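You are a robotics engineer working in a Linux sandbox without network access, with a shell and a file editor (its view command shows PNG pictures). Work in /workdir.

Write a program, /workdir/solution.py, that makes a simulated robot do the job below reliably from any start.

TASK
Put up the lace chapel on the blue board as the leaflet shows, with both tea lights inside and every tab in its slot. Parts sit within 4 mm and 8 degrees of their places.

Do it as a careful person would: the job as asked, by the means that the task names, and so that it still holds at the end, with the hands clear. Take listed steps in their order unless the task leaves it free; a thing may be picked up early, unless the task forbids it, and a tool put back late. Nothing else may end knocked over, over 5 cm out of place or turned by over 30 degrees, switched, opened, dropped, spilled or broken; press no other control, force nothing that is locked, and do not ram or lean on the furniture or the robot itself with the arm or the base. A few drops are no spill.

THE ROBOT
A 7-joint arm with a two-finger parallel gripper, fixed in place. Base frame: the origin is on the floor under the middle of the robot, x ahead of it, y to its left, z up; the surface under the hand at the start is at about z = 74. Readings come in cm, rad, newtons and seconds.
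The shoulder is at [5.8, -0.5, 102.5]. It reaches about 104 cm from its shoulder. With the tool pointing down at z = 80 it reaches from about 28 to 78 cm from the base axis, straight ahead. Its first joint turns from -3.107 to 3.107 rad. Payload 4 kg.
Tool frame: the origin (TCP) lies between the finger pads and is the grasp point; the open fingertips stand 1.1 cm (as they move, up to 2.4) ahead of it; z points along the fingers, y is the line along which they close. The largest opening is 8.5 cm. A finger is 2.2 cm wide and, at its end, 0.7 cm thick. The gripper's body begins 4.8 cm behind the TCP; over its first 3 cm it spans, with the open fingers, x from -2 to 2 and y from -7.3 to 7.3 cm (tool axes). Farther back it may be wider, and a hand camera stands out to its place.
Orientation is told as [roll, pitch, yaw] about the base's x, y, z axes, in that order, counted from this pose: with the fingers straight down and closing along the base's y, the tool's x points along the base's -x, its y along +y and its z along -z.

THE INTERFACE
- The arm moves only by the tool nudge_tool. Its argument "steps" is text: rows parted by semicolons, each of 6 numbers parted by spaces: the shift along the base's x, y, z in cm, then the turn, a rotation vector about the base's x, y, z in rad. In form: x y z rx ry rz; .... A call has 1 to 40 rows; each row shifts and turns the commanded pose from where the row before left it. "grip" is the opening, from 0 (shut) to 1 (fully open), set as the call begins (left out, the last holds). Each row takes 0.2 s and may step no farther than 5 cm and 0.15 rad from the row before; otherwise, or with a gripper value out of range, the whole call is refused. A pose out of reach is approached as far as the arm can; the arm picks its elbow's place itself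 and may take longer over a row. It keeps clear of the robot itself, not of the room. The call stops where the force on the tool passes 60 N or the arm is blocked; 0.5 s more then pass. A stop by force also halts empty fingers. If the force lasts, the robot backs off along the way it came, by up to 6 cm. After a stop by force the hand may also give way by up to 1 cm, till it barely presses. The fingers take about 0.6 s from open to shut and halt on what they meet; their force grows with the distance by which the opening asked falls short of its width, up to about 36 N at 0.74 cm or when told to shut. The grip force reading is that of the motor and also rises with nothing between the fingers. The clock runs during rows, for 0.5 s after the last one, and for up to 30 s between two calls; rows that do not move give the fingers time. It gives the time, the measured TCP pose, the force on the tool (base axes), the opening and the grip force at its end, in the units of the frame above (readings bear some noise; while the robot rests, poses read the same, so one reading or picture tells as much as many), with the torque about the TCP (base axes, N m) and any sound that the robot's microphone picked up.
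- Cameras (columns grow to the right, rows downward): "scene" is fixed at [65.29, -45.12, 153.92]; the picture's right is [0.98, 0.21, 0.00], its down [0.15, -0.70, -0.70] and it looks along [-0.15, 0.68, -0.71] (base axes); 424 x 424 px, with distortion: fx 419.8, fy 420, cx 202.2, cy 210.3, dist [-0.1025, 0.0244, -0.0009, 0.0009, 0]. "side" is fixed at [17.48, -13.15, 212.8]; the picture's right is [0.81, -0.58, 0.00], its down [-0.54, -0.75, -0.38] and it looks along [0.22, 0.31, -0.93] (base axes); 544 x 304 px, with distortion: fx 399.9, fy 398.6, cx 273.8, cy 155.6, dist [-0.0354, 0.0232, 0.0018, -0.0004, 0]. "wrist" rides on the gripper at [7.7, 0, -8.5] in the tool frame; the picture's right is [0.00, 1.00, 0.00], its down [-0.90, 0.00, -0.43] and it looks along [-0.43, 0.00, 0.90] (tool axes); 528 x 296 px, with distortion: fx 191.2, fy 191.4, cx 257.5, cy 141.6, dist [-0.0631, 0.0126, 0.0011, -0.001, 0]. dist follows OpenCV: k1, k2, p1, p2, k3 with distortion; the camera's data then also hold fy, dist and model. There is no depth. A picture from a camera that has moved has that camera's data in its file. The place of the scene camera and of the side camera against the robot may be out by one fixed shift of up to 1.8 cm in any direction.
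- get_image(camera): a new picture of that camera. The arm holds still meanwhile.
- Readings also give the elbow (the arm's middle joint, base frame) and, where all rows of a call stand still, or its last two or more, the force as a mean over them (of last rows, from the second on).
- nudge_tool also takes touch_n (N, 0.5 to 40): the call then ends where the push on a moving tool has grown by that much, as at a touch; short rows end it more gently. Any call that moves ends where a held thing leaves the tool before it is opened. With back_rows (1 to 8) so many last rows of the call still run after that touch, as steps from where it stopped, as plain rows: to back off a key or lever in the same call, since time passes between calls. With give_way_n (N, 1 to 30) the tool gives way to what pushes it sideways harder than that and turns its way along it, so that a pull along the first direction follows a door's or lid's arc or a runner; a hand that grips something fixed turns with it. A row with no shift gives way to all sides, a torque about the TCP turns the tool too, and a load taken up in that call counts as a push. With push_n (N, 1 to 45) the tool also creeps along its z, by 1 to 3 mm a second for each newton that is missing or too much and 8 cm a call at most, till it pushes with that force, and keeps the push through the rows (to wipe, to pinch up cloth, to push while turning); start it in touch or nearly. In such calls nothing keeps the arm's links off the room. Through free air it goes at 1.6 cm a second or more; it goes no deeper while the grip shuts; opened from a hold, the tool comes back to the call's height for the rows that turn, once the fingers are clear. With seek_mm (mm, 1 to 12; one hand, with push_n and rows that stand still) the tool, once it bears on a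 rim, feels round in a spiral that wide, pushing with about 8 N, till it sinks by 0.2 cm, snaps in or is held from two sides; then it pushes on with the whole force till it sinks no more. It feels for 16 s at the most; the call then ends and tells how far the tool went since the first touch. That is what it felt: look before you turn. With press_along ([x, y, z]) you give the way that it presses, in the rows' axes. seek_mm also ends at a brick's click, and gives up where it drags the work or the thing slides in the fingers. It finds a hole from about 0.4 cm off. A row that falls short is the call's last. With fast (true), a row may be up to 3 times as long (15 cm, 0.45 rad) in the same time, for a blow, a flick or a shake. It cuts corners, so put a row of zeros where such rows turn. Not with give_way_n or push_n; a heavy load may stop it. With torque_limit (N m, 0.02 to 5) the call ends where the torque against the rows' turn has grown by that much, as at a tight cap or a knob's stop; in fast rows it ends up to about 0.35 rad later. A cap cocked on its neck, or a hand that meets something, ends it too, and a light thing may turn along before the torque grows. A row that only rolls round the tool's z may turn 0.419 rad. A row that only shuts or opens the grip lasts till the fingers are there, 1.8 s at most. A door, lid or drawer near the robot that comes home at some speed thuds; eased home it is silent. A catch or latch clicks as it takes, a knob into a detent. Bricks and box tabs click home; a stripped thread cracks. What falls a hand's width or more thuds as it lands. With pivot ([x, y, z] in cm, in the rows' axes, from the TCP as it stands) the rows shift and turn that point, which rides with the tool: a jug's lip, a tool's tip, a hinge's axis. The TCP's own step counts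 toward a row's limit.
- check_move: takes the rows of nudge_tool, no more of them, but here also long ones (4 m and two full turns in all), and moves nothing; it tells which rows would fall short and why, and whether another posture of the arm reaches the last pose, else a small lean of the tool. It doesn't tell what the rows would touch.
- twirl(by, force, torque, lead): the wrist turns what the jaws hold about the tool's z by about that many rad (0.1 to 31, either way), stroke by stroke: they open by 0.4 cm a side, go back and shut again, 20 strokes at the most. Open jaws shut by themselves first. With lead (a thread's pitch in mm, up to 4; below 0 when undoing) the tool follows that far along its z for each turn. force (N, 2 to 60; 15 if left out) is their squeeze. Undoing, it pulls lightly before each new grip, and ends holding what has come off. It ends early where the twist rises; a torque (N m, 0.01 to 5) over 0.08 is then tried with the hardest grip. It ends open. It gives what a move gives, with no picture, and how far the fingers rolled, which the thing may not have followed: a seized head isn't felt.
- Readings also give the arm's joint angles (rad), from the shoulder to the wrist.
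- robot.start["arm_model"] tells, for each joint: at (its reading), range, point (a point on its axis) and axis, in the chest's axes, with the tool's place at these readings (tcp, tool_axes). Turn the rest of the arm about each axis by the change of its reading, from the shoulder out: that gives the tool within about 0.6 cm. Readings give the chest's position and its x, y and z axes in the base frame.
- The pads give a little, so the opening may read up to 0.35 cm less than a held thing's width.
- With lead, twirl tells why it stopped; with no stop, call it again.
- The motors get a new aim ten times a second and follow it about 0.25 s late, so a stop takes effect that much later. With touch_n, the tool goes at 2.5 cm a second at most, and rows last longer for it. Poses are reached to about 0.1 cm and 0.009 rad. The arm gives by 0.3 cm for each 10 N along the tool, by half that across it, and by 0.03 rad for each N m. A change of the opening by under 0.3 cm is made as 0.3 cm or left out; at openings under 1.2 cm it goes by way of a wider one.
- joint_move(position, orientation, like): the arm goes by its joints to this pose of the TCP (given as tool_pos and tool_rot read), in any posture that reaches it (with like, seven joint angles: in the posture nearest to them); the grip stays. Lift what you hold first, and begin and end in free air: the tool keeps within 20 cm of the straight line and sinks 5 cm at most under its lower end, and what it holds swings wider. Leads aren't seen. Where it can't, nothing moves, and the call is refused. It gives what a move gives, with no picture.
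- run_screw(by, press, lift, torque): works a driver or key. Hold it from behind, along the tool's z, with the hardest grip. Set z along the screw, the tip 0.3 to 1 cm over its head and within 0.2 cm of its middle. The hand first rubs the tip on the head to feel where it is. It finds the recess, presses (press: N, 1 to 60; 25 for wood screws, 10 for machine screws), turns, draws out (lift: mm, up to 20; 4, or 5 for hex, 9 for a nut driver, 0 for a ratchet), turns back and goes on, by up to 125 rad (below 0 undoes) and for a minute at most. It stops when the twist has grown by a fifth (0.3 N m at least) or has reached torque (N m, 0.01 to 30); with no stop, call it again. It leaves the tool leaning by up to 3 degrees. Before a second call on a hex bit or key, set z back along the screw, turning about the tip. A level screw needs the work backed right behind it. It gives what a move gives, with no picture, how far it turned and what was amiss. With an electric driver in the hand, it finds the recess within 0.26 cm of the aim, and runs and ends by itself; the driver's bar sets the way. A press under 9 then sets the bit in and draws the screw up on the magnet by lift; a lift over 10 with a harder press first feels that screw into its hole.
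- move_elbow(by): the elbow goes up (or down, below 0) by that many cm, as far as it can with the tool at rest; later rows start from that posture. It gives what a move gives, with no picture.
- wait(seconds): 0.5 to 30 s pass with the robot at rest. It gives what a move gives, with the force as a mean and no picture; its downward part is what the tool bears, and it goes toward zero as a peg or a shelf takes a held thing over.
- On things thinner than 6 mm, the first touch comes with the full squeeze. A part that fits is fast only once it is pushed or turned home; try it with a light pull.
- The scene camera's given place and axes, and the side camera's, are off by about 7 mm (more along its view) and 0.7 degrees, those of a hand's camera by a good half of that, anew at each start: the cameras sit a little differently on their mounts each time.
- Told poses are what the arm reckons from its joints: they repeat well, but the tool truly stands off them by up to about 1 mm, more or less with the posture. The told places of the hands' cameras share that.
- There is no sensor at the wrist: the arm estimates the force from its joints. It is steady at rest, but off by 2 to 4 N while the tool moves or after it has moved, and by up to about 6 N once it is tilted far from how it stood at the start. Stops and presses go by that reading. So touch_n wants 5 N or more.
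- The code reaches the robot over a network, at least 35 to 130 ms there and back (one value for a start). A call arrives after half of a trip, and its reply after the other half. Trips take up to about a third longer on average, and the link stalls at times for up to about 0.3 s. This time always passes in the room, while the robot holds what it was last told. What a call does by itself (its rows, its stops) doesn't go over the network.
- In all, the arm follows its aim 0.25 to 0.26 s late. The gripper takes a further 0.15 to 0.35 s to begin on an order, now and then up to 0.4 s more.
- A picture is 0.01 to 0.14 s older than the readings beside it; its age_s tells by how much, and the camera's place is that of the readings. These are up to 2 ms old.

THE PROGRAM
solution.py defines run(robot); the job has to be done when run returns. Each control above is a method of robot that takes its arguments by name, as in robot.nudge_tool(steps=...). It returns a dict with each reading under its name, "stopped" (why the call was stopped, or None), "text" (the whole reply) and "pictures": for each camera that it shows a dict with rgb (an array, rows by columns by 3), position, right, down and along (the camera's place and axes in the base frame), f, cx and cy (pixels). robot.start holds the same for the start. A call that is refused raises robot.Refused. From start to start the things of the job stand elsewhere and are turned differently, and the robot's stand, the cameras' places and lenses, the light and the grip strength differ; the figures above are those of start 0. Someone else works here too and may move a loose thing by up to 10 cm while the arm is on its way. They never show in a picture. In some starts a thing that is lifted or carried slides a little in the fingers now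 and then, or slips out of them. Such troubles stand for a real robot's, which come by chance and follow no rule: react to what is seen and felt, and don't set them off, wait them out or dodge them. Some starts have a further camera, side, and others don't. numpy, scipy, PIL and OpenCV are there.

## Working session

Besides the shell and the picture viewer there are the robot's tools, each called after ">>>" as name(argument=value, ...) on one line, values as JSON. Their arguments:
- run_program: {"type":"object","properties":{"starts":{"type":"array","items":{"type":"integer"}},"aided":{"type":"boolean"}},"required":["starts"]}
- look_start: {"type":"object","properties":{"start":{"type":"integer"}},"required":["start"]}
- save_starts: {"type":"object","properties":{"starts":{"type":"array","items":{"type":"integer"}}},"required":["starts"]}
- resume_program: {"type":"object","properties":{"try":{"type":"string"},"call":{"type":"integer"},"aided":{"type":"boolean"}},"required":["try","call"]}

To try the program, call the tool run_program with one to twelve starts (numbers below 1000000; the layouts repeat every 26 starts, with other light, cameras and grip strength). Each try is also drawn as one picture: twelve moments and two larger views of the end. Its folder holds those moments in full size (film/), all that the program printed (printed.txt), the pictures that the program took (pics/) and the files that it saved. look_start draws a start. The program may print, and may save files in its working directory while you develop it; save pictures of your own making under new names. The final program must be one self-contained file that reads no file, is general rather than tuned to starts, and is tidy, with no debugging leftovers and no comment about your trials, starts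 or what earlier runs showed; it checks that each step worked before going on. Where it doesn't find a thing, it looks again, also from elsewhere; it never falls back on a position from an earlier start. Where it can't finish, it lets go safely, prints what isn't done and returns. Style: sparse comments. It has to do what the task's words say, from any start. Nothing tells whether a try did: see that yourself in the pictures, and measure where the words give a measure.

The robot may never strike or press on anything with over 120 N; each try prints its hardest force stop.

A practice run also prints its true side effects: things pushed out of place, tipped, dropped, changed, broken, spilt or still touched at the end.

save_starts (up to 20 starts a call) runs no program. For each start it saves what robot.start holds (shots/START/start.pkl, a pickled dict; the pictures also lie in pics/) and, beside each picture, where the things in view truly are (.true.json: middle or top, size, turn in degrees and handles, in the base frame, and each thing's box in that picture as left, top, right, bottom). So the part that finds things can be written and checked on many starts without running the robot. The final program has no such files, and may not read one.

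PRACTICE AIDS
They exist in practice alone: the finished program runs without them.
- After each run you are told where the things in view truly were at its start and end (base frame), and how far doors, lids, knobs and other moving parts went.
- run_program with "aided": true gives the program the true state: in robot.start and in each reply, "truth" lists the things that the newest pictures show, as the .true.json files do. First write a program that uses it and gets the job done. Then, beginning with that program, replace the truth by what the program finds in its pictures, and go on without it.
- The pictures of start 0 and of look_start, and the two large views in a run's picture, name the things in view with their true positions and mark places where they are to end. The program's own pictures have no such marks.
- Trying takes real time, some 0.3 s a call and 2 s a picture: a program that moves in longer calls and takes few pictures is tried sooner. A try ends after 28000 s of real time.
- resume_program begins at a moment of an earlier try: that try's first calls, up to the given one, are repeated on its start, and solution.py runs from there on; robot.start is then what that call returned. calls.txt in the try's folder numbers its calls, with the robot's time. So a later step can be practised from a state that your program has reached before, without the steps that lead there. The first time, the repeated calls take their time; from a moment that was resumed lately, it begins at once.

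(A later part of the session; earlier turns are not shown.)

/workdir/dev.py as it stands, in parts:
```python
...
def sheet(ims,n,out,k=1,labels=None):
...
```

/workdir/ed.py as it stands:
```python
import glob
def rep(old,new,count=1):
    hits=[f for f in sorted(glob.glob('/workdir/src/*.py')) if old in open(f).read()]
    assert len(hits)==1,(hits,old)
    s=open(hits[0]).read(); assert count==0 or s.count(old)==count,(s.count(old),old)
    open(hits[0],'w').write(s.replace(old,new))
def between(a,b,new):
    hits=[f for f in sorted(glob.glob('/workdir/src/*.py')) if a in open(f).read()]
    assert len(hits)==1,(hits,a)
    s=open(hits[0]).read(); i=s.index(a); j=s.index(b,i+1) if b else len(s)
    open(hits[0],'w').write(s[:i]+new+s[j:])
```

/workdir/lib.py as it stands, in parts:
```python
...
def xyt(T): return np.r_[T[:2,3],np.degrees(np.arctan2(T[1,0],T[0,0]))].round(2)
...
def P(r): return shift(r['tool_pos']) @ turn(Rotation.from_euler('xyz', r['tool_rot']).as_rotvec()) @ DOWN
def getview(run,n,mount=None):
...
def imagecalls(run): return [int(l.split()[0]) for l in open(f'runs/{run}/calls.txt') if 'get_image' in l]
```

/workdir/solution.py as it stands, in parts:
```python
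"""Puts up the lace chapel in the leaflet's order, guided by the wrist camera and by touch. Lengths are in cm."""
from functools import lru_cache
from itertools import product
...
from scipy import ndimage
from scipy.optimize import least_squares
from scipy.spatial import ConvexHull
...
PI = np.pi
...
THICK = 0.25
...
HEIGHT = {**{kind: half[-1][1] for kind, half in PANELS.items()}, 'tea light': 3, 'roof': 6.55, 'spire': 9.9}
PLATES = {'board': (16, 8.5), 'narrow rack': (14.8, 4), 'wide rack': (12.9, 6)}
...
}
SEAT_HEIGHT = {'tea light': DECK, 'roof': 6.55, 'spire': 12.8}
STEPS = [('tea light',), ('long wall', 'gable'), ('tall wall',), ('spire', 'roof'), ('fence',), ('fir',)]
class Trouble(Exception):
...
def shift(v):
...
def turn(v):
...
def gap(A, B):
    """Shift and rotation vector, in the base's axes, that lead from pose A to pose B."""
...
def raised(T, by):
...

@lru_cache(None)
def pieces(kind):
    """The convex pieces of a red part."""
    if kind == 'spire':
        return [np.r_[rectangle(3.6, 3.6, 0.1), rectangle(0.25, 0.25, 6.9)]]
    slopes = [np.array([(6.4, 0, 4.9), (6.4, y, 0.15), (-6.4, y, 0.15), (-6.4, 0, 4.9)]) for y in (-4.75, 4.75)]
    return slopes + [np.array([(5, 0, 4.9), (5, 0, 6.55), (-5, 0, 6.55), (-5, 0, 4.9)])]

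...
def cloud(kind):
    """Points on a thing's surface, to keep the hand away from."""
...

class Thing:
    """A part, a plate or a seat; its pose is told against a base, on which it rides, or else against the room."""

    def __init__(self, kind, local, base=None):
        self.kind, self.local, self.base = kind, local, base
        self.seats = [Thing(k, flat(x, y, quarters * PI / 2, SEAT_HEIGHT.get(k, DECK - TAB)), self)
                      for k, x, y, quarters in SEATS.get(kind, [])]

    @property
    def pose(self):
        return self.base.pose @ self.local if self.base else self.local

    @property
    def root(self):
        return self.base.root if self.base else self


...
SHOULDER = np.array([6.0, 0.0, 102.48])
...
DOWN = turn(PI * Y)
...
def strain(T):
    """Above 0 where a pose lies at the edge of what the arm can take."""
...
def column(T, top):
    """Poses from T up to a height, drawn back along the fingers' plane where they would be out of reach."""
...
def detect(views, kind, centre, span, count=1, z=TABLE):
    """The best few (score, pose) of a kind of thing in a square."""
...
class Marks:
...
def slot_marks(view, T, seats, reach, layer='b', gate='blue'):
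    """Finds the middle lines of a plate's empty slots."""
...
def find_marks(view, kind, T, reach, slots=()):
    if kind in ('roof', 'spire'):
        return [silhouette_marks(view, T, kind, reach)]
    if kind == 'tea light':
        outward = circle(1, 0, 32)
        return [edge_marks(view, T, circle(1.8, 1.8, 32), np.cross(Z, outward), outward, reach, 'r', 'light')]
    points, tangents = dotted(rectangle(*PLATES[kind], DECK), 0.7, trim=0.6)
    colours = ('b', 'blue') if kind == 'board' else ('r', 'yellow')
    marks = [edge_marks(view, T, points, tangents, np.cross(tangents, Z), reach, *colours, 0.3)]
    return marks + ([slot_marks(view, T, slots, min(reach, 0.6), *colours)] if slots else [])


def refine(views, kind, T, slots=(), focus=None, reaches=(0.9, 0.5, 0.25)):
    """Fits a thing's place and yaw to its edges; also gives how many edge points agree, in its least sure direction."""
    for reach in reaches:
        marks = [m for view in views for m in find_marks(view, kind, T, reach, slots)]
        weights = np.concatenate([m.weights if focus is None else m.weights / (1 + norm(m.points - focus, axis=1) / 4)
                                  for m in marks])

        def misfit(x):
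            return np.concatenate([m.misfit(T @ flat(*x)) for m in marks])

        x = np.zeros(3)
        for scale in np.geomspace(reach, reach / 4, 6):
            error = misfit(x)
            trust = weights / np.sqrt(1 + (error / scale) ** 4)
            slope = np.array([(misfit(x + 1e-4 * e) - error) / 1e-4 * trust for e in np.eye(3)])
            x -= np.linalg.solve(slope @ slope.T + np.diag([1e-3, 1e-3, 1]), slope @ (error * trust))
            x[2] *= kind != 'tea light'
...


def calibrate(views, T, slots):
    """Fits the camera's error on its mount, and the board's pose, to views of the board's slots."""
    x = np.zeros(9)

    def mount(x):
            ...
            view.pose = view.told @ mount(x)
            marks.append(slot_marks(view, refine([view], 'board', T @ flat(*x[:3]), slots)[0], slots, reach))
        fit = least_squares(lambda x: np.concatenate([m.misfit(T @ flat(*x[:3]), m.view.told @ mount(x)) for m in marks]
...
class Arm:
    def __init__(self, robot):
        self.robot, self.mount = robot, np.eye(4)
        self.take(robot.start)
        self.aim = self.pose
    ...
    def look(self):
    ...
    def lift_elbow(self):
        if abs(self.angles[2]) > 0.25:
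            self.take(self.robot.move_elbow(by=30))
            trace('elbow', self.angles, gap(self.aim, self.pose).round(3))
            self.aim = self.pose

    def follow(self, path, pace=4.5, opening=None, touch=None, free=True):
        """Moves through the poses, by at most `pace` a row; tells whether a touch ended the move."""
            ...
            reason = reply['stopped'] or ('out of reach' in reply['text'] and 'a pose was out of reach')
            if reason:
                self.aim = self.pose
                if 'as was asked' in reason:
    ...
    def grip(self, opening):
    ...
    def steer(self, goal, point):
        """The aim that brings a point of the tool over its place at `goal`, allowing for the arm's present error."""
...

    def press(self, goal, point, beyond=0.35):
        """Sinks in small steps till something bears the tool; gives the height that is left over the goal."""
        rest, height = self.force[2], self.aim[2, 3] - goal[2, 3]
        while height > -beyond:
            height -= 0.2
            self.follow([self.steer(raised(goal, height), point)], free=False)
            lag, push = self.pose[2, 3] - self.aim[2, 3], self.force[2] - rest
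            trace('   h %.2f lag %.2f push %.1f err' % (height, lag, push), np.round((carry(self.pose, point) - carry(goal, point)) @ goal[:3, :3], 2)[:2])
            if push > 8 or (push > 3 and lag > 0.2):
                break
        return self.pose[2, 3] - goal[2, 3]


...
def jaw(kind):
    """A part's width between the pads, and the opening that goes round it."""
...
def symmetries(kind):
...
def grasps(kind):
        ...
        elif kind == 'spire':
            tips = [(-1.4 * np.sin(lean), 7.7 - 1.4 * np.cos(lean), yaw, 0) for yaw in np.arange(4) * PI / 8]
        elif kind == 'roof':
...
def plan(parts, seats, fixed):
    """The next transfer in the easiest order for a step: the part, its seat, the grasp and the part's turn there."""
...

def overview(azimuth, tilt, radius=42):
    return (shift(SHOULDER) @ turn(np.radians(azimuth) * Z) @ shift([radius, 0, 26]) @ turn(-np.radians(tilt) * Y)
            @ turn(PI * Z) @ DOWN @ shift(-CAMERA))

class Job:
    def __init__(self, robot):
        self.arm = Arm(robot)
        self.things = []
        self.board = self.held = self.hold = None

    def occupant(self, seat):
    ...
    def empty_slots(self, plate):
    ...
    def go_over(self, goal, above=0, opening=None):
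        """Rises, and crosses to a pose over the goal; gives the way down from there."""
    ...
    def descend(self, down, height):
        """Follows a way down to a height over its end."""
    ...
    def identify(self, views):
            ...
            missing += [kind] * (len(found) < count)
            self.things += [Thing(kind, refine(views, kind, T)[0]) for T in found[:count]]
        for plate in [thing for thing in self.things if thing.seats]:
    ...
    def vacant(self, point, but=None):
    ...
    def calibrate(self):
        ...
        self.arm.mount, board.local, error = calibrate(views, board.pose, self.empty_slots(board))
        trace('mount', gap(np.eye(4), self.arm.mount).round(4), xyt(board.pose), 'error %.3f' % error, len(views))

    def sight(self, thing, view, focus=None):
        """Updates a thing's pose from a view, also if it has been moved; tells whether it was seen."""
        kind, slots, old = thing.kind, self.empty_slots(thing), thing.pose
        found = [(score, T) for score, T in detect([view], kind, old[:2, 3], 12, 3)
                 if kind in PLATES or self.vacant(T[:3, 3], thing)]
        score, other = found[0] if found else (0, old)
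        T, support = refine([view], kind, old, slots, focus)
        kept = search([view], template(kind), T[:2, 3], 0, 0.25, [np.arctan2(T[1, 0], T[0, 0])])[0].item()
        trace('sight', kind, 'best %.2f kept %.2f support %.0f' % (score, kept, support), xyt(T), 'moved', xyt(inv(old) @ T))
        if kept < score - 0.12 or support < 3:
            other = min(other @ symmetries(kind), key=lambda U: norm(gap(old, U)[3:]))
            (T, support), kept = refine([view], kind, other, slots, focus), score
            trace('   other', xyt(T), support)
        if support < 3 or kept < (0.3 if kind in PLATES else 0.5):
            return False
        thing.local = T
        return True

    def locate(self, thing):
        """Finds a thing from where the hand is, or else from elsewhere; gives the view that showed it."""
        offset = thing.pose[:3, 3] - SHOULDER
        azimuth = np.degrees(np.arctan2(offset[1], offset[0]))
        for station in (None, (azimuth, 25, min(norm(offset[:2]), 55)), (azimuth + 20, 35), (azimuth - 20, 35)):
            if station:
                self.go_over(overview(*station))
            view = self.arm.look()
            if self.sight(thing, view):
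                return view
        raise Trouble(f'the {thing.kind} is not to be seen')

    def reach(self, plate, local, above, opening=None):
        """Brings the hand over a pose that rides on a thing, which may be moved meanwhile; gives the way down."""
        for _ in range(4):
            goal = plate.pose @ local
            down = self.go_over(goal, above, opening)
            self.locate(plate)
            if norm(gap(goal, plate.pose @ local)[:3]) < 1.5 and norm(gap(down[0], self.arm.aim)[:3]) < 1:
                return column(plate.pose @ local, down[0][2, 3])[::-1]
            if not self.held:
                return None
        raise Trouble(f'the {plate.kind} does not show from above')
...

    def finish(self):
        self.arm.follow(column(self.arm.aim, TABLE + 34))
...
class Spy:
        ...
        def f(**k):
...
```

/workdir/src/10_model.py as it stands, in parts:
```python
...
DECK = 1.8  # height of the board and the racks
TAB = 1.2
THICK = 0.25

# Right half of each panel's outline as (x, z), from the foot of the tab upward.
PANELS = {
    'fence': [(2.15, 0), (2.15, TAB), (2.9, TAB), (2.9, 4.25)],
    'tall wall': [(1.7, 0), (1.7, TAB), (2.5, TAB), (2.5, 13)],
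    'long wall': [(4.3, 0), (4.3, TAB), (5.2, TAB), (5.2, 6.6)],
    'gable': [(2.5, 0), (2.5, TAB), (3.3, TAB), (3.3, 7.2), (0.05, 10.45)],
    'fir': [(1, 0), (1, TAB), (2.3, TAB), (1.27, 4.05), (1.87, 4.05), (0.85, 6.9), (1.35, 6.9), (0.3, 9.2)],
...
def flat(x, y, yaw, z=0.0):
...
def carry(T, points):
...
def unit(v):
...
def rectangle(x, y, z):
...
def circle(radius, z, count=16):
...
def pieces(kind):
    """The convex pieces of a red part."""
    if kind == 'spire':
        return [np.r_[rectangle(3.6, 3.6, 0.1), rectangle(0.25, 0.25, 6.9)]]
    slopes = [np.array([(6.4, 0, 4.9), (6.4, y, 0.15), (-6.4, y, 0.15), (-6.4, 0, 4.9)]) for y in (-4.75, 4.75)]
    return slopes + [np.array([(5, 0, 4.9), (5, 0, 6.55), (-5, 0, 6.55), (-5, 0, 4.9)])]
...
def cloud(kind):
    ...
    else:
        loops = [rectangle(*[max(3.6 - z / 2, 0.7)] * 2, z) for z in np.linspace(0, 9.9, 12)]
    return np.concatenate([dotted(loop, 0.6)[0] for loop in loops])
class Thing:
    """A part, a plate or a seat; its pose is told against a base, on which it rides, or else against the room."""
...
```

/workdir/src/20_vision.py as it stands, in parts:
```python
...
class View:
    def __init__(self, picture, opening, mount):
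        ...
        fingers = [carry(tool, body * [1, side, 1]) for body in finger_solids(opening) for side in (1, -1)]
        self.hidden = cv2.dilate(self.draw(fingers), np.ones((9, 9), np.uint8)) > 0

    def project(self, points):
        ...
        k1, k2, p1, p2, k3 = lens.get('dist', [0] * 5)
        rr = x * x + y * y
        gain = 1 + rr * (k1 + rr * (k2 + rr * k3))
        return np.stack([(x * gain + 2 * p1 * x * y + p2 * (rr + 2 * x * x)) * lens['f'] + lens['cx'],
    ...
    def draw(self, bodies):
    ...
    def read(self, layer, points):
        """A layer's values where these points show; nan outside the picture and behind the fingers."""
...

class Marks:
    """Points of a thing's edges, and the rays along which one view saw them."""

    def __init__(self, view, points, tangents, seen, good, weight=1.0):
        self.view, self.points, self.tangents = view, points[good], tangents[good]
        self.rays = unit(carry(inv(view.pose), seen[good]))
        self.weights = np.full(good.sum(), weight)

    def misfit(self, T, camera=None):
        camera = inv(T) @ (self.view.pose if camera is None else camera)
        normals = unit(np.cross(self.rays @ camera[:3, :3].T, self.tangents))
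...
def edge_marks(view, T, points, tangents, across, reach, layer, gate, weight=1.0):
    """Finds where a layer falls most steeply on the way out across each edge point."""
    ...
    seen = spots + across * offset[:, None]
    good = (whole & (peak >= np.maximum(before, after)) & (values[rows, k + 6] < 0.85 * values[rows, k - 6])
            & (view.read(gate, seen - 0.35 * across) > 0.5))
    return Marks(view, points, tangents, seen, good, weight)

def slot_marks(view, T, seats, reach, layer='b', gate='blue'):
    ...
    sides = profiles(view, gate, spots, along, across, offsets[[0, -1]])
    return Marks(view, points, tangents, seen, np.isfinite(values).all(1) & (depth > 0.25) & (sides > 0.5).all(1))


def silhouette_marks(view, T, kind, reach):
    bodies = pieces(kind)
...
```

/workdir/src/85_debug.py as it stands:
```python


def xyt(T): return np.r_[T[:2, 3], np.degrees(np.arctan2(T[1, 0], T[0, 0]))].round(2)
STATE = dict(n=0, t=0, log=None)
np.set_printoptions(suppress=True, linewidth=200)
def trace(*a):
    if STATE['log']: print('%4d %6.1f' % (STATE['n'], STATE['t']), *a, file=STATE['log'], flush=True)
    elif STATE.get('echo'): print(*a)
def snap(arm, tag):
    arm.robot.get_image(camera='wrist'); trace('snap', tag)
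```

View /workdir/v/a.png

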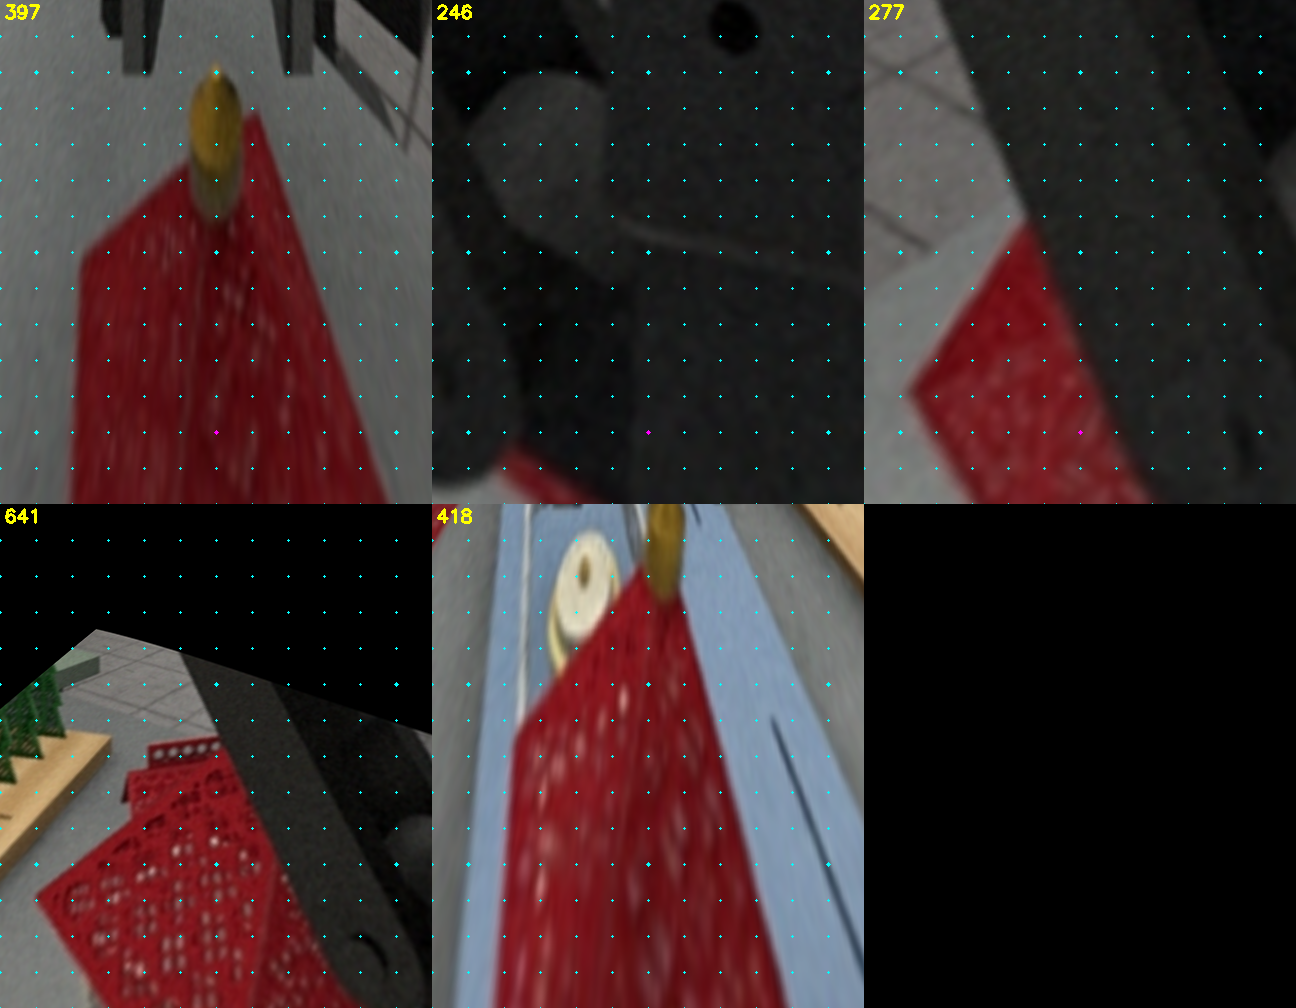

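```bash
cd /workdir && python3 - <<'E'
from ed import *
rep("""        self.hidden = cv2.dilate(self.draw(fingers), np.ones((9, 9), np.uint8)) > 0
""","""        self.hidden = self.fingers = cv2.dilate(self.draw(fingers), np.ones((9, 9), np.uint8)) > 0

    def hide(self, bodies):
        self.hidden = self.fingers | (cv2.dilate(self.draw(bodies), np.ones((3, 3), np.uint8)) > 0)
""")
rep("rr = x * x + y * y\n","rr = np.minimum(x * x + y * y, 4)\n")
between("class Marks:","    def misfit",'''class Marks:
    """Points of a thing's edges, and the rays along which one view saw them."""

    def __init__(self, view, points, tangents, seen, visible, good, weight=1.0):
        good = good & visible
        self.view, self.points, self.tangents, self.expected = view, points[good], tangents[good], tangents[visible]
        self.rays = unit(carry(inv(view.pose), seen[good]))
        self.weights = np.full(good.sum(), weight)

''')
rep("""    good = (whole & (peak >= np.maximum(before, after)) & (values[rows, k + 6] < 0.85 * values[rows, k - 6])
            & (view.read(gate, seen - 0.35 * across) > 0.5))
    return Marks(view, points, tangents, seen, good, weight)""","""    good = ((peak >= np.maximum(before, after)) & (values[rows, k + 6] < 0.85 * values[rows, k - 6])
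            & (view.read(view.layers[gate], seen - 0.35 * across) > 0.5))
    return Marks(view, points, tangents, seen, whole, good, weight)""")
rep("seen, np.isfinite(values).all(1) & (depth > 0.25)","seen, np.isfinite(values).all(1), (depth > 0.25)")
rep("def silhouette_marks(",'''def slot_end_marks(view, T, seats, reach, layer, gate):
    points = np.array([carry(seat.local, (side * (PANELS[seat.kind][0][0] + PLAY), 0, TAB))
                       for seat in seats for side in (-1, 1)])
    inward = np.array([-side * seat.local[:3, 0] for seat in seats for side in (-1, 1)])
    return edge_marks(view, T, points, np.cross(Z, inward), inward, reach, layer, gate)


def silhouette_marks(''')
rep("THICK = 0.25\n","THICK = 0.25\nPLAY = 0.05\n")
E
cat > t3.py <<'E'
from lib import *
for run,B in (('013_start4',flat(49.75,-22.66,np.radians(176.72),74)),('013_start2',flat(61.28,10.5,np.radians(-122.77),74))):
    b=Thing('board',B); slots=[s for s in b.seats if s.kind in PANELS]; res={}
    for n in [n for n in imagecalls(run) if 15<n<=35]:
        v=getview(run,n)
        for s in slots:
            m=slot_end_marks(v,B,[s],0.3,'b','blue')
            if len(m.points)==2:
                c=inv(B)@v.pose; d=m.rays@c[:3,:3].T; p=c[:3,3]+d*((DECK-c[2,3])/d[:,2])[:,None]
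                l=carry(inv(s.local),p)[:,0]; res.setdefault(s.kind,[]).append([(l[1]-l[0])/2-PANELS[s.kind][0][0],l.mean()])
    for k,r in res.items(): print(k,len(r),np.median(r,0),np.std(r,0))
E
python3 t3.py
```

```text
long wall 11 [ 0.035 -0.003] [0.007 0.015]
gable 12 [0.037 0.001] [0.008 0.014]
tall wall 25 [0.036 0.004] [0.009 0.013]
fence 18 [0.036 0.007] [0.006 0.019]
fir 14 [ 0.04  -0.004] [0.012 0.025]
long wall 13 [0.037 0.001] [0.006 0.009]
gable 13 [ 0.034 -0.001] [0.009 0.01 ]
tall wall 26 [0.034 0.004] [0.008 0.013]
fence 19 [ 0.033 -0.001] [0.012 0.012]
fir 15 [0.034 0.005] [0.008 0.018]
```

```bash
cd /workdir && python3 - <<'E'
from ed import *
rep("PLAY = 0.05\n","PLAY = 0.035  # of a tab in its slot, to each side\n")
rep("'spire': 12.8}","'spire': 13.6}")
rep("""    return marks + ([slot_marks(view, T, slots, min(reach, 0.6), *colours)] if slots else [])""",
"""    return marks + [find(view, T, slots, min(reach, 0.6), *colours) for find in (slot_marks, slot_end_marks) if slots]""")
between("def refine(","def calibrate(",'''def spread(tangents):
    return tangents[:, :2].T @ tangents[:, :2]


Fit = namedtuple('Fit', 'pose count support share')


def refine(views, kind, T, slots=(), focus=None, reaches=(0.9, 0.5, 0.25), prior=0.01):
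    """Fits a thing's place and yaw to its edges. Tells how many edge points agree, how many of them
    in the least sure direction, and what share that is of those in sight."""
    x, stiffness = np.zeros(3), prior * np.diag([1, 1, 150 if kind in PLATES else 5])
    for reach in reaches:
        marks = [m for view in views for m in find_marks(view, kind, T @ flat(*x), reach, slots)]
        weights = np.concatenate([m.weights if focus is None else m.weights / (1 + norm(m.points - focus, axis=1) / 6)
                                  for m in marks])

        def misfit(x):
            return np.concatenate([m.misfit(T @ flat(*x)) for m in marks])

        for scale in np.geomspace(reach, reach / 4, 5):
            error = misfit(x)
            trust = weights / np.sqrt(1 + (error / scale) ** 4)
            slope = np.array([(misfit(x + 1e-4 * e) - error) / 1e-4 * trust for e in np.eye(3)])
            x -= np.linalg.solve(slope @ slope.T + stiffness, slope @ (error * trust) + stiffness @ x)
            x[2] *= kind != 'tea light'
    agree = np.concatenate([m.tangents for m in marks])[abs(misfit(x)) < 0.6 * reach]
    expected = spread(np.concatenate([m.expected for m in marks]))
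    share = eigvalsh(spread(agree) + np.eye(2), expected + np.eye(2))[0]
    return Fit(T @ flat(*x), len(agree), eigvalsh(spread(agree))[0], share)


''')
rep("from functools import","from collections import namedtuple\nfrom functools import")
rep("from scipy.optimize","from scipy.linalg import eigvalsh\nfrom scipy.optimize")
rep("""            marks.append(slot_marks(view, refine([view], 'board', T @ flat(*x[:3]), slots)[0], slots, reach))""",
"""            seen = refine([view], 'board', T @ flat(*x[:3]), slots).pose
            marks += find_marks(view, 'board', seen, reach, slots)[1:]""")
rep("tips = [(-1.4 * np.sin(lean), 7.7 - 1.4 * np.cos(lean), yaw, 0) for yaw in np.arange(4) * PI / 8]",
    "tips = [(-0.8 * np.sin(lean), 6.9 + 0.4 * dip, yaw, 0.5 * (yaw > 0)) for yaw in np.arange(4) * PI / 8]")
rep("if abs(self.angles[2]) > 0.25:","if abs(self.angles[2]) > 0.5:")
rep("""            trace('elbow', self.angles, gap(self.aim, self.pose).round(3))
""","")
between("    def press(self",None,'''    def press(self, goal, point, beyond=0.35):
        """Sinks in small steps till something bears the tool; gives the height that is left over the goal."""
        rest, height = self.force[2], self.aim[2, 3] - goal[2, 3]
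        while height > -beyond:
            height -= 0.2
            self.follow([self.steer(raised(goal, height), point)], free=False)
            lag, push = self.pose[2, 3] - self.aim[2, 3], self.force[2] - rest
            trace('   h %.2f lag %.2f push %.1f err' % (height, lag, push), np.round(carry(self.pose, point) - carry(goal, point), 2)[:2])
            if push > 8 or (push > 3 and lag > 0.2) or lag > 0.35:
                break
        return self.pose[2, 3] - goal[2, 3]
''')
rep("        self.robot, self.mount = robot, np.eye(4)\n","        self.robot, self.mount, self.load_width = robot, np.eye(4), 0\n")
rep("""            if reason:
                self.aim = self.pose""","""            if self.load_width and self.opening < 0.4 * self.load_width:
                reason = 'the part left the tool'
            if reason:
                self.aim = self.pose""")
between("    def sight(self","    def finish(",'''    def sight(self, thing, view, focus=None):
        """Updates a thing's pose from a view, also if it has been moved; tells whether it was seen."""
        kind, slots, old = thing.kind, self.empty_slots(thing), thing.pose
        screens = [carry(other.pose, hull(other.kind)) for other in self.things if other is not thing
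                   and other.kind in (HEIGHT if kind in PLATES else ('roof', 'spire'))]
        if self.held:
            body = hull(self.held.kind)
            screens.append(carry(self.arm.pose @ self.hold, np.r_[body, body - 1.5 * Z]))
        view.hide(screens)
        reaches = (0.9, 0.5, self.slack)
        fit = refine([view], kind, old, slots, focus, (self.slack + 0.1, self.slack), 0.3)
        trace('sight', kind, 'n %d support %.1f share %.2f' % fit[1:], xyt(fit.pose), 'moved', xyt(inv(old) @ fit.pose))
        if fit.share < 0.65 or fit.count < 10:
            guesses = [old] + [min(T @ symmetries(kind), key=lambda U: norm(gap(old, U)[3:]))
                               for score, T in detect([view], kind, old[:2, 3], 12, 3, old[2, 3])
                               if score > 0.2 and (kind in PLATES or thing.base or self.vacant(T[:3, 3], thing))]
            others = [refine([view], kind, T, slots, focus, reaches) for T in guesses]
            trace('   others', [(xyt(f.pose).tolist(), np.round(f[1:], 2).tolist()) for f in others])
            fit = max([fit] + [other for other in others if other.support > 3 and other.count > fit.count + 3],
                      key=lambda option: option.count * option.share)
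        if fit.share < 0.5 or fit.count < 10:
            return False
        thing.local = inv(thing.base.pose) @ fit.pose if thing.base else fit.pose
        return True

    def locate(self, thing):
        """Finds a thing from where the hand is, or else from elsewhere; gives the view that showed it."""
        here, offset = self.arm.aim, thing.pose[:3, 3] - SHOULDER
        azimuth = np.degrees(np.arctan2(offset[1], offset[0]))
        stations = [T for T in (here @ shift(9 * Y), here @ shift(-9 * Y)) if self.held and strain(T) < 0]
        stations += [overview(azimuth, 25, min(norm(offset[:2]), 55)), overview(azimuth + 20, 35), overview(azimuth - 20, 35)]
        for station in [None] + stations:
            if station is not None:
                trace('ELSEWHERE')
                self.go_over(station)
            view = self.arm.look()
            if self.sight(thing, view):
                return view
        raise Trouble(f'the {thing.kind} is not to be seen')

    def reach(self, thing, local, above, opening=None):
        """Brings the hand over a pose that rides on a thing, which may be moved meanwhile; gives the way down."""
        for _ in range(4):
            goal = thing.pose @ local
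            hover = self.go_over(goal, above, opening)[0]
            self.locate(thing)
            if norm(gap(goal, thing.pose @ local)[:3]) < 1.5:
                if norm(gap(hover, self.arm.aim)[:3]) > 1:
                    hover = self.go_over(thing.pose @ local, above)[0]
                return column(thing.pose @ local, hover[2, 3])[::-1]
            trace('MOVED', thing.kind, gap(goal, thing.pose @ local).round(2))
            if not self.held:
                break
        raise Trouble(f'the {thing.kind} was moved')

    def pick(self, part, G):
        arm, (width, opening) = self.arm, jaw(part.kind)
        root = part.root if part.kind in PANELS else part
        down = self.reach(root, inv(root.pose) @ part.pose @ G, 9, opening)
        hover = HEIGHT[part.kind] - G[2, 3] + 3.8
        self.descend(down, hover)
        self.sight(root, arm.look(), (inv(root.pose) @ part.pose)[:3, 3])
        goal = part.pose @ G
        if norm(gap(goal, down[-1])[:3]) > 1:
            raise Trouble(f'the {root.kind} was moved')
        way = column(goal, goal[2, 3] + hover)[::-1]
        arm.follow(way[:1])
        if arm.follow(way[1:], touch=8) and arm.pose[2, 3] > goal[2, 3] + 0.3:
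            raise Trouble(f'the hand met something on its way to the {part.kind}')
        before = arm.pose
        arm.grip(0)
        trace('gripped', arm.opening, gap(goal, before).round(3), gap(before, arm.pose).round(3), arm.force, 'q', arm.angles)
        if abs(arm.opening - width) > 0.12 + 0.08 * width:
            arm.grip(opening)
            raise Trouble(f'the fingers did not get the {part.kind}')
        if part.kind in ('roof', 'spire'):
            self.sight(part, arm.look())
        self.held, self.hold, arm.load_width = part, inv(arm.pose) @ part.pose, width
        self.hold[1, 3] = 0
        if part.kind != 'spire':
            self.hold[:3, :3] = (turn(-(gap(goal, arm.pose)[3:] @ goal[:3, 1]) * Y) @ inv(G))[:3, :3]
        self.things.remove(part)
        arm.follow([raised(arm.aim, 2.5)], pace=0.6, free=False)

    def feel_height(self, goal):
        """Sets the held part on what lies under it, which it should meet at `goal`; allows for how far it has slid."""
        arm = self.arm
        if arm.follow([raised(goal, 0.4)], pace=0.3, touch=5):
            arm.follow([raised(arm.aim, 0.4)])
        slid = arm.press(goal, self.hold[:3, 3], 1.0)
        trace('SLID %.2f' % slid if abs(slid + 0.05) > 0.15 else 'slid %.2f' % slid)
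        self.hold = self.hold @ shift(-slid * Z)
        arm.follow([raised(goal, slid + 0.45)], free=False)

    def insert(self, seat, twist):
        arm, plate = self.arm, seat.base

        def tool(along=0.0, across=0.0, height=0.0):
            return seat.pose @ shift([along, across, height]) @ twist @ inv(self.hold)

        self.descend(self.reach(plate, inv(plate.pose) @ tool(0, 0.9, TAB), 5), 4.5)
        for offsets in SEARCH:
            self.feel_height(tool(0, 0.9, TAB))
            self.sight(plate, arm.look(), seat.local[:3, 3])
            hook(self, tool)
            for along, across in offsets:
                arm.follow([tool(along, across, TAB + 0.45)], free=False)
                left = arm.press(tool(along, across), self.hold[:3, 3])
                trace('TRY', seat.kind, along, across, 'left %.2f' % left)
                if left < 0.3:
                    return
                arm.follow([tool(along, across, TAB + 0.3)], pace=0.5, free=False)
            arm.follow([tool(0, 0.9, TAB + 0.7)])
        raise Trouble(f'the {seat.kind} does not go into its slot')

    def set_down(self, seat, twist):
        arm, plate = self.arm, seat.base
        self.descend(self.reach(plate, seat.local @ twist @ inv(self.hold), 6), 3)
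        self.sight(plate, arm.look(), seat.local[:3, 3])
        goal = seat.pose @ twist @ inv(self.hold)
        arm.follow([raised(goal, 3)])
        if arm.follow([raised(goal, 0.7)], pace=0.3, touch=5):
            arm.follow([raised(arm.aim, 0.4)])
        left = arm.press(goal, self.hold[:3, 3], 1.5)
        trace('SET', seat.kind, 'left %.2f' % left)

    def release(self, seat, twist):
        arm, part = self.arm, self.held
        arm.load_width = 0
        arm.follow([raised(arm.aim, max(0, arm.pose[2, 3] - arm.aim[2, 3]))], free=False)
        arm.grip(jaw(part.kind)[1])
        part.base, part.local, self.held = seat, twist, None
        self.things.append(part)
        arm.follow(column(arm.aim, arm.aim[2, 3] + 6), pace=1.5)
        if part.kind not in PANELS:
            self.sight(self.board, view := arm.look(), seat.local[:3, 3])
            trace('CHECK', self.sight(part, view), xyt(part.local @ inv(twist)))

    def build(self):
        for kinds in STEPS:
            failures = Counter()
            while True:
                parts = [t for t in self.things if t.kind in kinds and t.root is not self.board and failures[t] < 3]
                seats = [seat for seat in self.board.seats if seat.kind in kinds and not self.occupant(seat)]
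                if not parts:
                    break
                save(self)
                part, seat, G, twist = plan(parts, seats, [t for t in self.things if t not in parts])
                trace('==', part.kind, xyt(part.pose), 'to', xyt(seat.local), 'grasp', G[:3, 3].round(1), 'lean %.0f' % np.degrees(np.arccos(-G[2, 2])))
                try:
                    self.pick(part, G)
                    (self.insert if part.kind in PANELS else self.set_down)(seat, twist)
                    self.release(seat, twist)
                except Trouble as trouble:
                    trace('TROUBLE', trouble, xyt(self.arm.pose), self.arm.pose[2, 3])
                    failures[part] += 1
                    snap(self.arm, 'trouble')
                    if self.held:
                        self.arm.load_width = 0
                        self.arm.grip(jaw(part.kind)[1])
                        failures[part] += 1
                        self.things.append(part)
                        self.held = None

''')
rep("from collections import namedtuple","from collections import Counter, namedtuple")
rep("        self.things = []\n        self.board =","        self.things, self.slack = [], 0.6\n        self.board =")
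rep("        trace('mount',","        self.slack = 0.25\n        trace('mount',")
rep("class Thing:",'''@lru_cache(None)
def hull(kind):
    points = np.concatenate([cloud(kind) + side * THICK / 2 * Y for side in (1, -1)])
    return points[ConvexHull(points).vertices]


class Thing:''')
rep("\n\ndef overview(",'''SEARCH = [[(0, 0), (0, 0.08), (0, -0.08), (0.08, 0), (-0.08, 0)], [(0, 0), *product((0.08, -0.08), repeat=2)],
          [(0, 0.16), (0, -0.16), (0.16, 0), (-0.16, 0)]]


def overview(''')
rep("[0]\n                return\n",".pose\n                return\n")
rep("Thing(kind, refine(views, kind, T)[0])","Thing(kind, refine(views, kind, T).pose)")
E
cat >> src/85_debug.py <<'E'
def hook(job, tool): pass
def save(job):
    import pickle
    if not STATE['log']: return
    th = job.things
    rec = [(t.kind, t.local.tolist(), t.base and (th.index(t.root), t.root.seats.index(t.base))) for t in th]
    STATE.setdefault('saved', {})[STATE['n']] = dict(things=rec, mount=job.arm.mount.tolist(), aim=job.arm.aim.tolist())
    pickle.dump(STATE['saved'], open('states.pkl', 'wb'))
def restore(job, d):
    job.things = th = [Thing(k, np.array(l)) for k, l, b in d['things']]
    for t, (k, l, b) in zip(th, d['things']):
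        if b: t.base = th[b[0]].seats[b[1]]
        if k == 'board': job.board = t
    job.arm.mount, job.arm.aim, job.slack = np.array(d['mount']), np.array(d['aim']), 0.25
E
cat > mk.py <<'E'
import sys,glob,pickle
s=''.join(open(f).read() for f in sorted(glob.glob('src/*.py')))
if len(sys.argv)>2:
    st=pickle.load(open(f'runs/{sys.argv[1]}/states.pkl','rb')); n=int(sys.argv[2])
    s+=f"\nSTATE['n']={n}\nJob.survey=lambda job: restore(job,{st[n]!r})\n"
    if len(sys.argv)>3: s+=open(sys.argv[3]).read()
compile(s,'s','exec'); open('solution.py','w').write(s)
E
cat > t3.py <<'E'
from lib import *
STATE['echo']=1
class A: pass
run='013_start4'; calls={n:o for n,_,_,o in pickle.load(open(f'runs/{run}/calls.pkl','rb'))}
j=Job.__new__(Job); j.arm=A(); j.slack=.25
for n,kind,G in ((348,'roof',7.5),(405,'spire',8.7),(432,'fence',4.1),(436,'fence',4.1),(797,'fence',4.1)):
    j.board=b=Thing('board',flat(49.75,-22.66,np.radians(176.72),74))
    j.things=[b]+[Thing(s.kind,np.eye(4),s) for s in b.seats[:10+(n>420)]]
    j.held=Thing(kind,None); j.hold=inv(shift(G*Z)@DOWN); j.arm.pose=P(calls[n-1])
    t=time.time(); print(n,j.sight(b,getview(run,n)),round(time.time()-t,2))
j.held=None
for run,n,kind,T in (('013_start2',63,'tea light',(93.35,-12.6,0)),('013_start2',705,'spire',(42.81,16.84,.7)),('013_start4',344,'roof',(56.32,14.87,.2)),('013_start4',401,'spire',(33.53,19.71,1.23)),('013_start4',397,'spire',(33.53,19.71,1.23))):
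    t=Thing(kind,flat(*T,74)); j.things=[t]; print(n,j.sight(t,getview(run,n)))
for n in (91,93,122):
    b=Thing('wide rack',flat(46.3,-54.95,np.radians(20),74)); j.things=[b]+[Thing(s.kind,np.eye(4),s) for s in b.seats]; j.sight(b,getview('013_start4',n))
for n in (215,217):
    b=Thing('narrow rack',flat(45.36,-4.22,np.radians(7.15),74)); j.things=[b]+[Thing(s.kind,np.eye(4),s) for s in b.seats]; j.sight(b,getview('013_start4',n))
E
python3 t3.py
```

```text
sight board n 31 support 2.0 share 1.00 [ 49.73 -22.68 176.63] moved [ 0.02  0.02 -0.09]
348 True 0.07
sight board n 96 support 32.0 share 1.00 [ 49.72 -22.66 176.73] moved [ 0.03 -0.    0.01]
405 True 0.05
sight board n 59 support 29.0 share 1.00 [ 49.76 -22.66 176.67] moved [-0.   -0.   -0.05]
432 True 0.05
sight board n 40 support 15.0 share 0.84 [ 49.74 -22.66 176.72] moved [ 0.01 -0.   -0.  ]
436 True 0.05
sight board n 15 support 2.0 share 1.00 [ 49.76 -22.76 176.66] moved [-0.02  0.1  -0.06]
797 True 0.05
sight tea light n 32 support 16.0 share 1.00 [ 93.42 -12.6    0.  ] moved [0.07 0.   0.  ]
63 True
sight spire n 3 support 0.0 share 0.04 [42.67 16.74 35.98] moved [-0.18  0.01 -4.12]
   others [([42.35, 16.38, 45.37], [12.0, 0.0, 0.04]), ([43.61, 15.13, 45.01], [44.0, 20.0, 0.84]), ([43.91, 26.26, 30.21], [17.0, 4.0, 0.2]), ([36.89, 24.07, 33.13], [28.0, 4.2, 0.32])]
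705 True
sight roof n 62 support 11.0 share 1.00 [56.33 14.92 11.13] moved [ 0.02  0.05 -0.33]
344 True
sight spire n 26 support 10.2 share 0.76 [33.55 19.75 58.97] moved [  0.05  -0.01 -11.5 ]
401 True
sight spire n 33 support 14.0 share 0.60 [33.53 19.7  70.55] moved [-0.01 -0.01  0.07]
   others [([33.52, 19.71, 70.38], [35.0, 15.0, 0.64]), ([33.53, 19.71, 70.35], [35.0, 15.0, 0.64]), ([33.67, 19.81, 65.71], [14.0, 7.0, 0.32]), ([33.86, 22.01, 96.86], [4.0, 2.0, 0.12])]
397 True
sight wide rack n 62 support 11.0 share 1.00 [ 46.32 -54.94  20.03] moved [0.03 0.   0.03]
sight wide rack n 64 support 11.0 share 1.00 [ 46.3  -54.95  20.03] moved [0.01 0.   0.03]
sight wide rack n 66 support 11.0 share 1.00 [ 46.32 -54.99  19.98] moved [ 0.01 -0.05 -0.02]
sight narrow rack n 60 support 3.0 share 1.00 [45.35 -4.22  7.15] moved [-0.01 -0.    0.  ]
sight narrow rack n 58 support 3.0 share 1.00 [45.36 -4.25  7.12] moved [-0.   -0.04 -0.03]
```

```bash
cd /workdir && grep -h "gripped 1" runs/013*/log.txt; cat >> lib.py <<'E'
def showmarks(view,kind,T,slots=(),reach=.25,k=4,half=60):
    im=cv2.resize(np.ascontiguousarray(view.lens['rgb']),None,fx=k,fy=k,interpolation=cv2.INTER_CUBIC)
    if kind in('roof','spire'):
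        for b in pieces(kind):
            cv2.polylines(im,[cv2.convexHull(np.rint(((view.project(carry(T,b))+.5)*k-.5)*8).astype(np.int32))],True,(255,255,0),1,cv2.LINE_AA,3)
    for m in find_marks(view,kind,T,reach,slots):
        for p,e in zip((view.project(carry(T,m.points))+.5)*k-.5,m.misfit(T)): cv2.circle(im,tuple(np.rint(p).astype(int)),2,(0,255,0) if abs(e)<.15 else (0,0,255),-1)
    c=np.rint(view.project(carry(T,[0,0,2.]))*k).astype(int); im=np.pad(im,((half*k,)*2,(half*k,)*2,(0,0)))
    return im[c[1]:c[1]+2*half*k,c[0]:c[0]+2*half*k]
E
cat > t3.py <<'E'
from lib import *
ims=[]
for run,n,kind,T in (('013_start4',397,'spire',(33.53,19.71,1.23)),('013_start4',395,'spire',(33.53,19.71,1.23)),('013_start2',705,'spire',(43.61,15.13,.785))):
    v=getview(run,n); f=refine([v],kind,flat(*T,74)); print(f[1:]); ims.append(showmarks(v,kind,f.pose,half=50))
sheet(ims,3,'v/a.png')
E
rm -f v/a.png; python3 t3.py
```

```text
 712  838.4 gripped 1.48 [ 0.19   0.105  0.331 -0.003 -0.007  0.003] [1.3 0.3 4.1] q [0.379, 0.473, 0.0, 2.086, 0.007, 0.445, 0.012]
 400  520.1 gripped 1.48 [ 0.013  0.073  0.252  0.001 -0.001 -0.003] [-0.2  0.4  5.7] q [0.454, 0.442, -0.216, 2.159, 0.176, 0.555, 0.031]
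(35, np.float64(14.999999999995838), np.float64(0.640000000000004))
(42, np.float64(17.999999999995005), np.float64(0.7600000000000027))
(44, np.float64(19.99999999999445), np.float64(0.8400000000000019))
```

View /workdir/v/a.png

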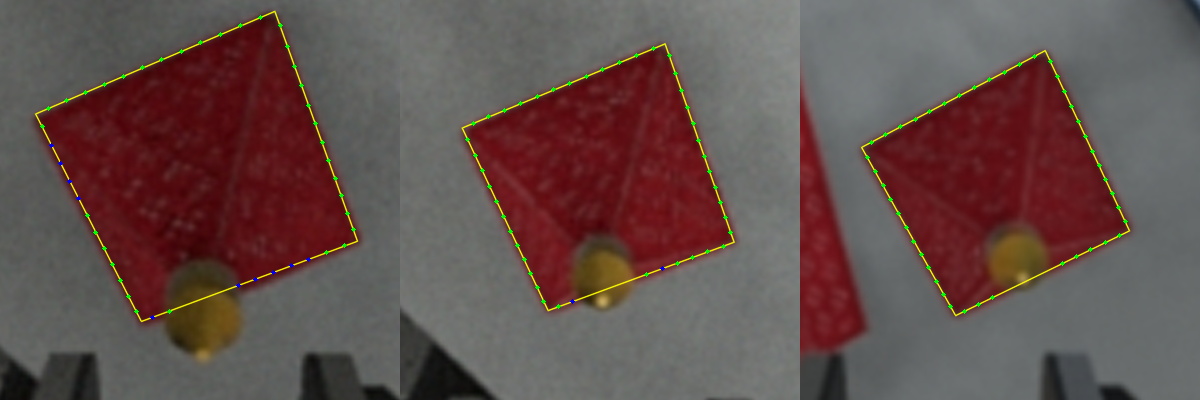

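```bash
cd /workdir && cat > t3.py <<'E'
from lib import *
for run,ns,kind,T in (('013_start4',(397,395),'spire',(33.53,19.71,1.23)),('013_start2',(705,),'spire',(43.61,15.13,.785)),('013_start4',(338,340,344),'roof',(56.32,14.87,.2)),('013_start2',(656,658),'roof',(40.94,51.69,.594))):
  for n in ns:
    if n not in imagecalls(run): n+=1
    v=getview(run,n); f=refine([v],kind,flat(*T,74),reaches=(.9,.9,.9)); m=find_marks(v,kind,f.pose,.4)[0]; e=m.misfit(f.pose)
    keys=np.round(np.c_[m.tangents,np.sign(m.points[:,0])*(abs(m.tangents[:,0])<.5)],1)
    print(n,xyt(f.pose),[(m.points[(keys==k).all(1)].mean(0).round(1).tolist(),float(np.median(e[(keys==k).all(1)]).round(2))) for k in np.unique(keys,axis=0)])
E
python3 t3.py
```

```text
397 [33.48 19.65 70.85] [([0.0, -3.6, 0.1], 0.1), ([3.6, 0.0, 0.1], 0.07), ([-3.6, -0.5, 0.1], 0.14), ([-0.0, 3.6, 0.1], 0.11)]
395 [33.46 19.67 70.87] [([0.0, -3.6, 0.1], 0.09), ([3.6, 0.0, 0.1], 0.05), ([-3.6, -0.6, 0.1], 0.09), ([-0.0, 3.6, 0.1], 0.09)]
705 [43.58 15.1  45.08] [([0.0, -3.6, 0.1], 0.08), ([3.6, 0.0, 0.1], 0.05), ([-3.6, -0.3, 0.1], 0.1), ([-0.0, 3.6, 0.1], 0.08)]
338 [56.3  14.95 11.41] [([0.0, -4.8, 0.1], 0.03), ([6.4, -2.4, 2.5], 0.0), ([6.4, 2.4, 2.5], -0.0), ([-6.4, 3.1, 1.8], 0.01), ([-6.4, -4.0, 0.9], 0.01), ([-0.0, 4.8, 0.1], 0.03)]
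340 [56.32 14.95 11.39] [([1.2, -4.8, 0.1], 0.05), ([6.4, -2.4, 2.5], -0.0), ([6.4, 2.4, 2.5], -0.0), ([1.5, 4.8, 0.1], 0.05)]
344 [56.33 14.92 11.15] [([0.3, -4.8, 0.1], 0.05), ([6.4, -2.4, 2.5], -0.0), ([6.4, 2.4, 2.5], 0.0), ([0.3, 4.8, 0.1], 0.05)]
656 [40.94 51.7  33.82] [([0.0, -4.8, 0.1], 0.03), ([6.4, -2.4, 2.5], 0.01), ([6.4, 2.4, 2.5], -0.01), ([-6.4, 3.0, 1.9], 0.02), ([-6.4, -3.4, 1.5], 0.04), ([-0.0, 4.8, 0.1], 0.03)]
658 [40.93 51.7  33.85] [([0.9, -4.8, 0.1], 0.06), ([6.4, -2.4, 2.5], 0.01), ([6.4, 2.4, 2.5], -0.0), ([1.5, 4.8, 0.1], 0.05)]
```

```bash
cd /workdir && python3 - <<'E'
from ed import *
rep("rectangle(3.6, 3.6, 0.1), rectangle(0.25, 0.25, 6.9)","rectangle(3.68, 3.68, 0.15), rectangle(0.4, 0.4, 6.8)")
rep("max(3.6 - z / 2, 0.7)","max(3.7 - z / 2.1, 0.7)")
rep("(-4.75, 4.75)","(-4.79, 4.79)")
rep("yaw, 0.5 * (yaw > 0)) for yaw in np.arange(4) * PI / 8]","yaw, 0) for yaw in np.arange(0.5, 4) * PI / 8]")
E
python3 mk.py
```

```text
(no output)
```

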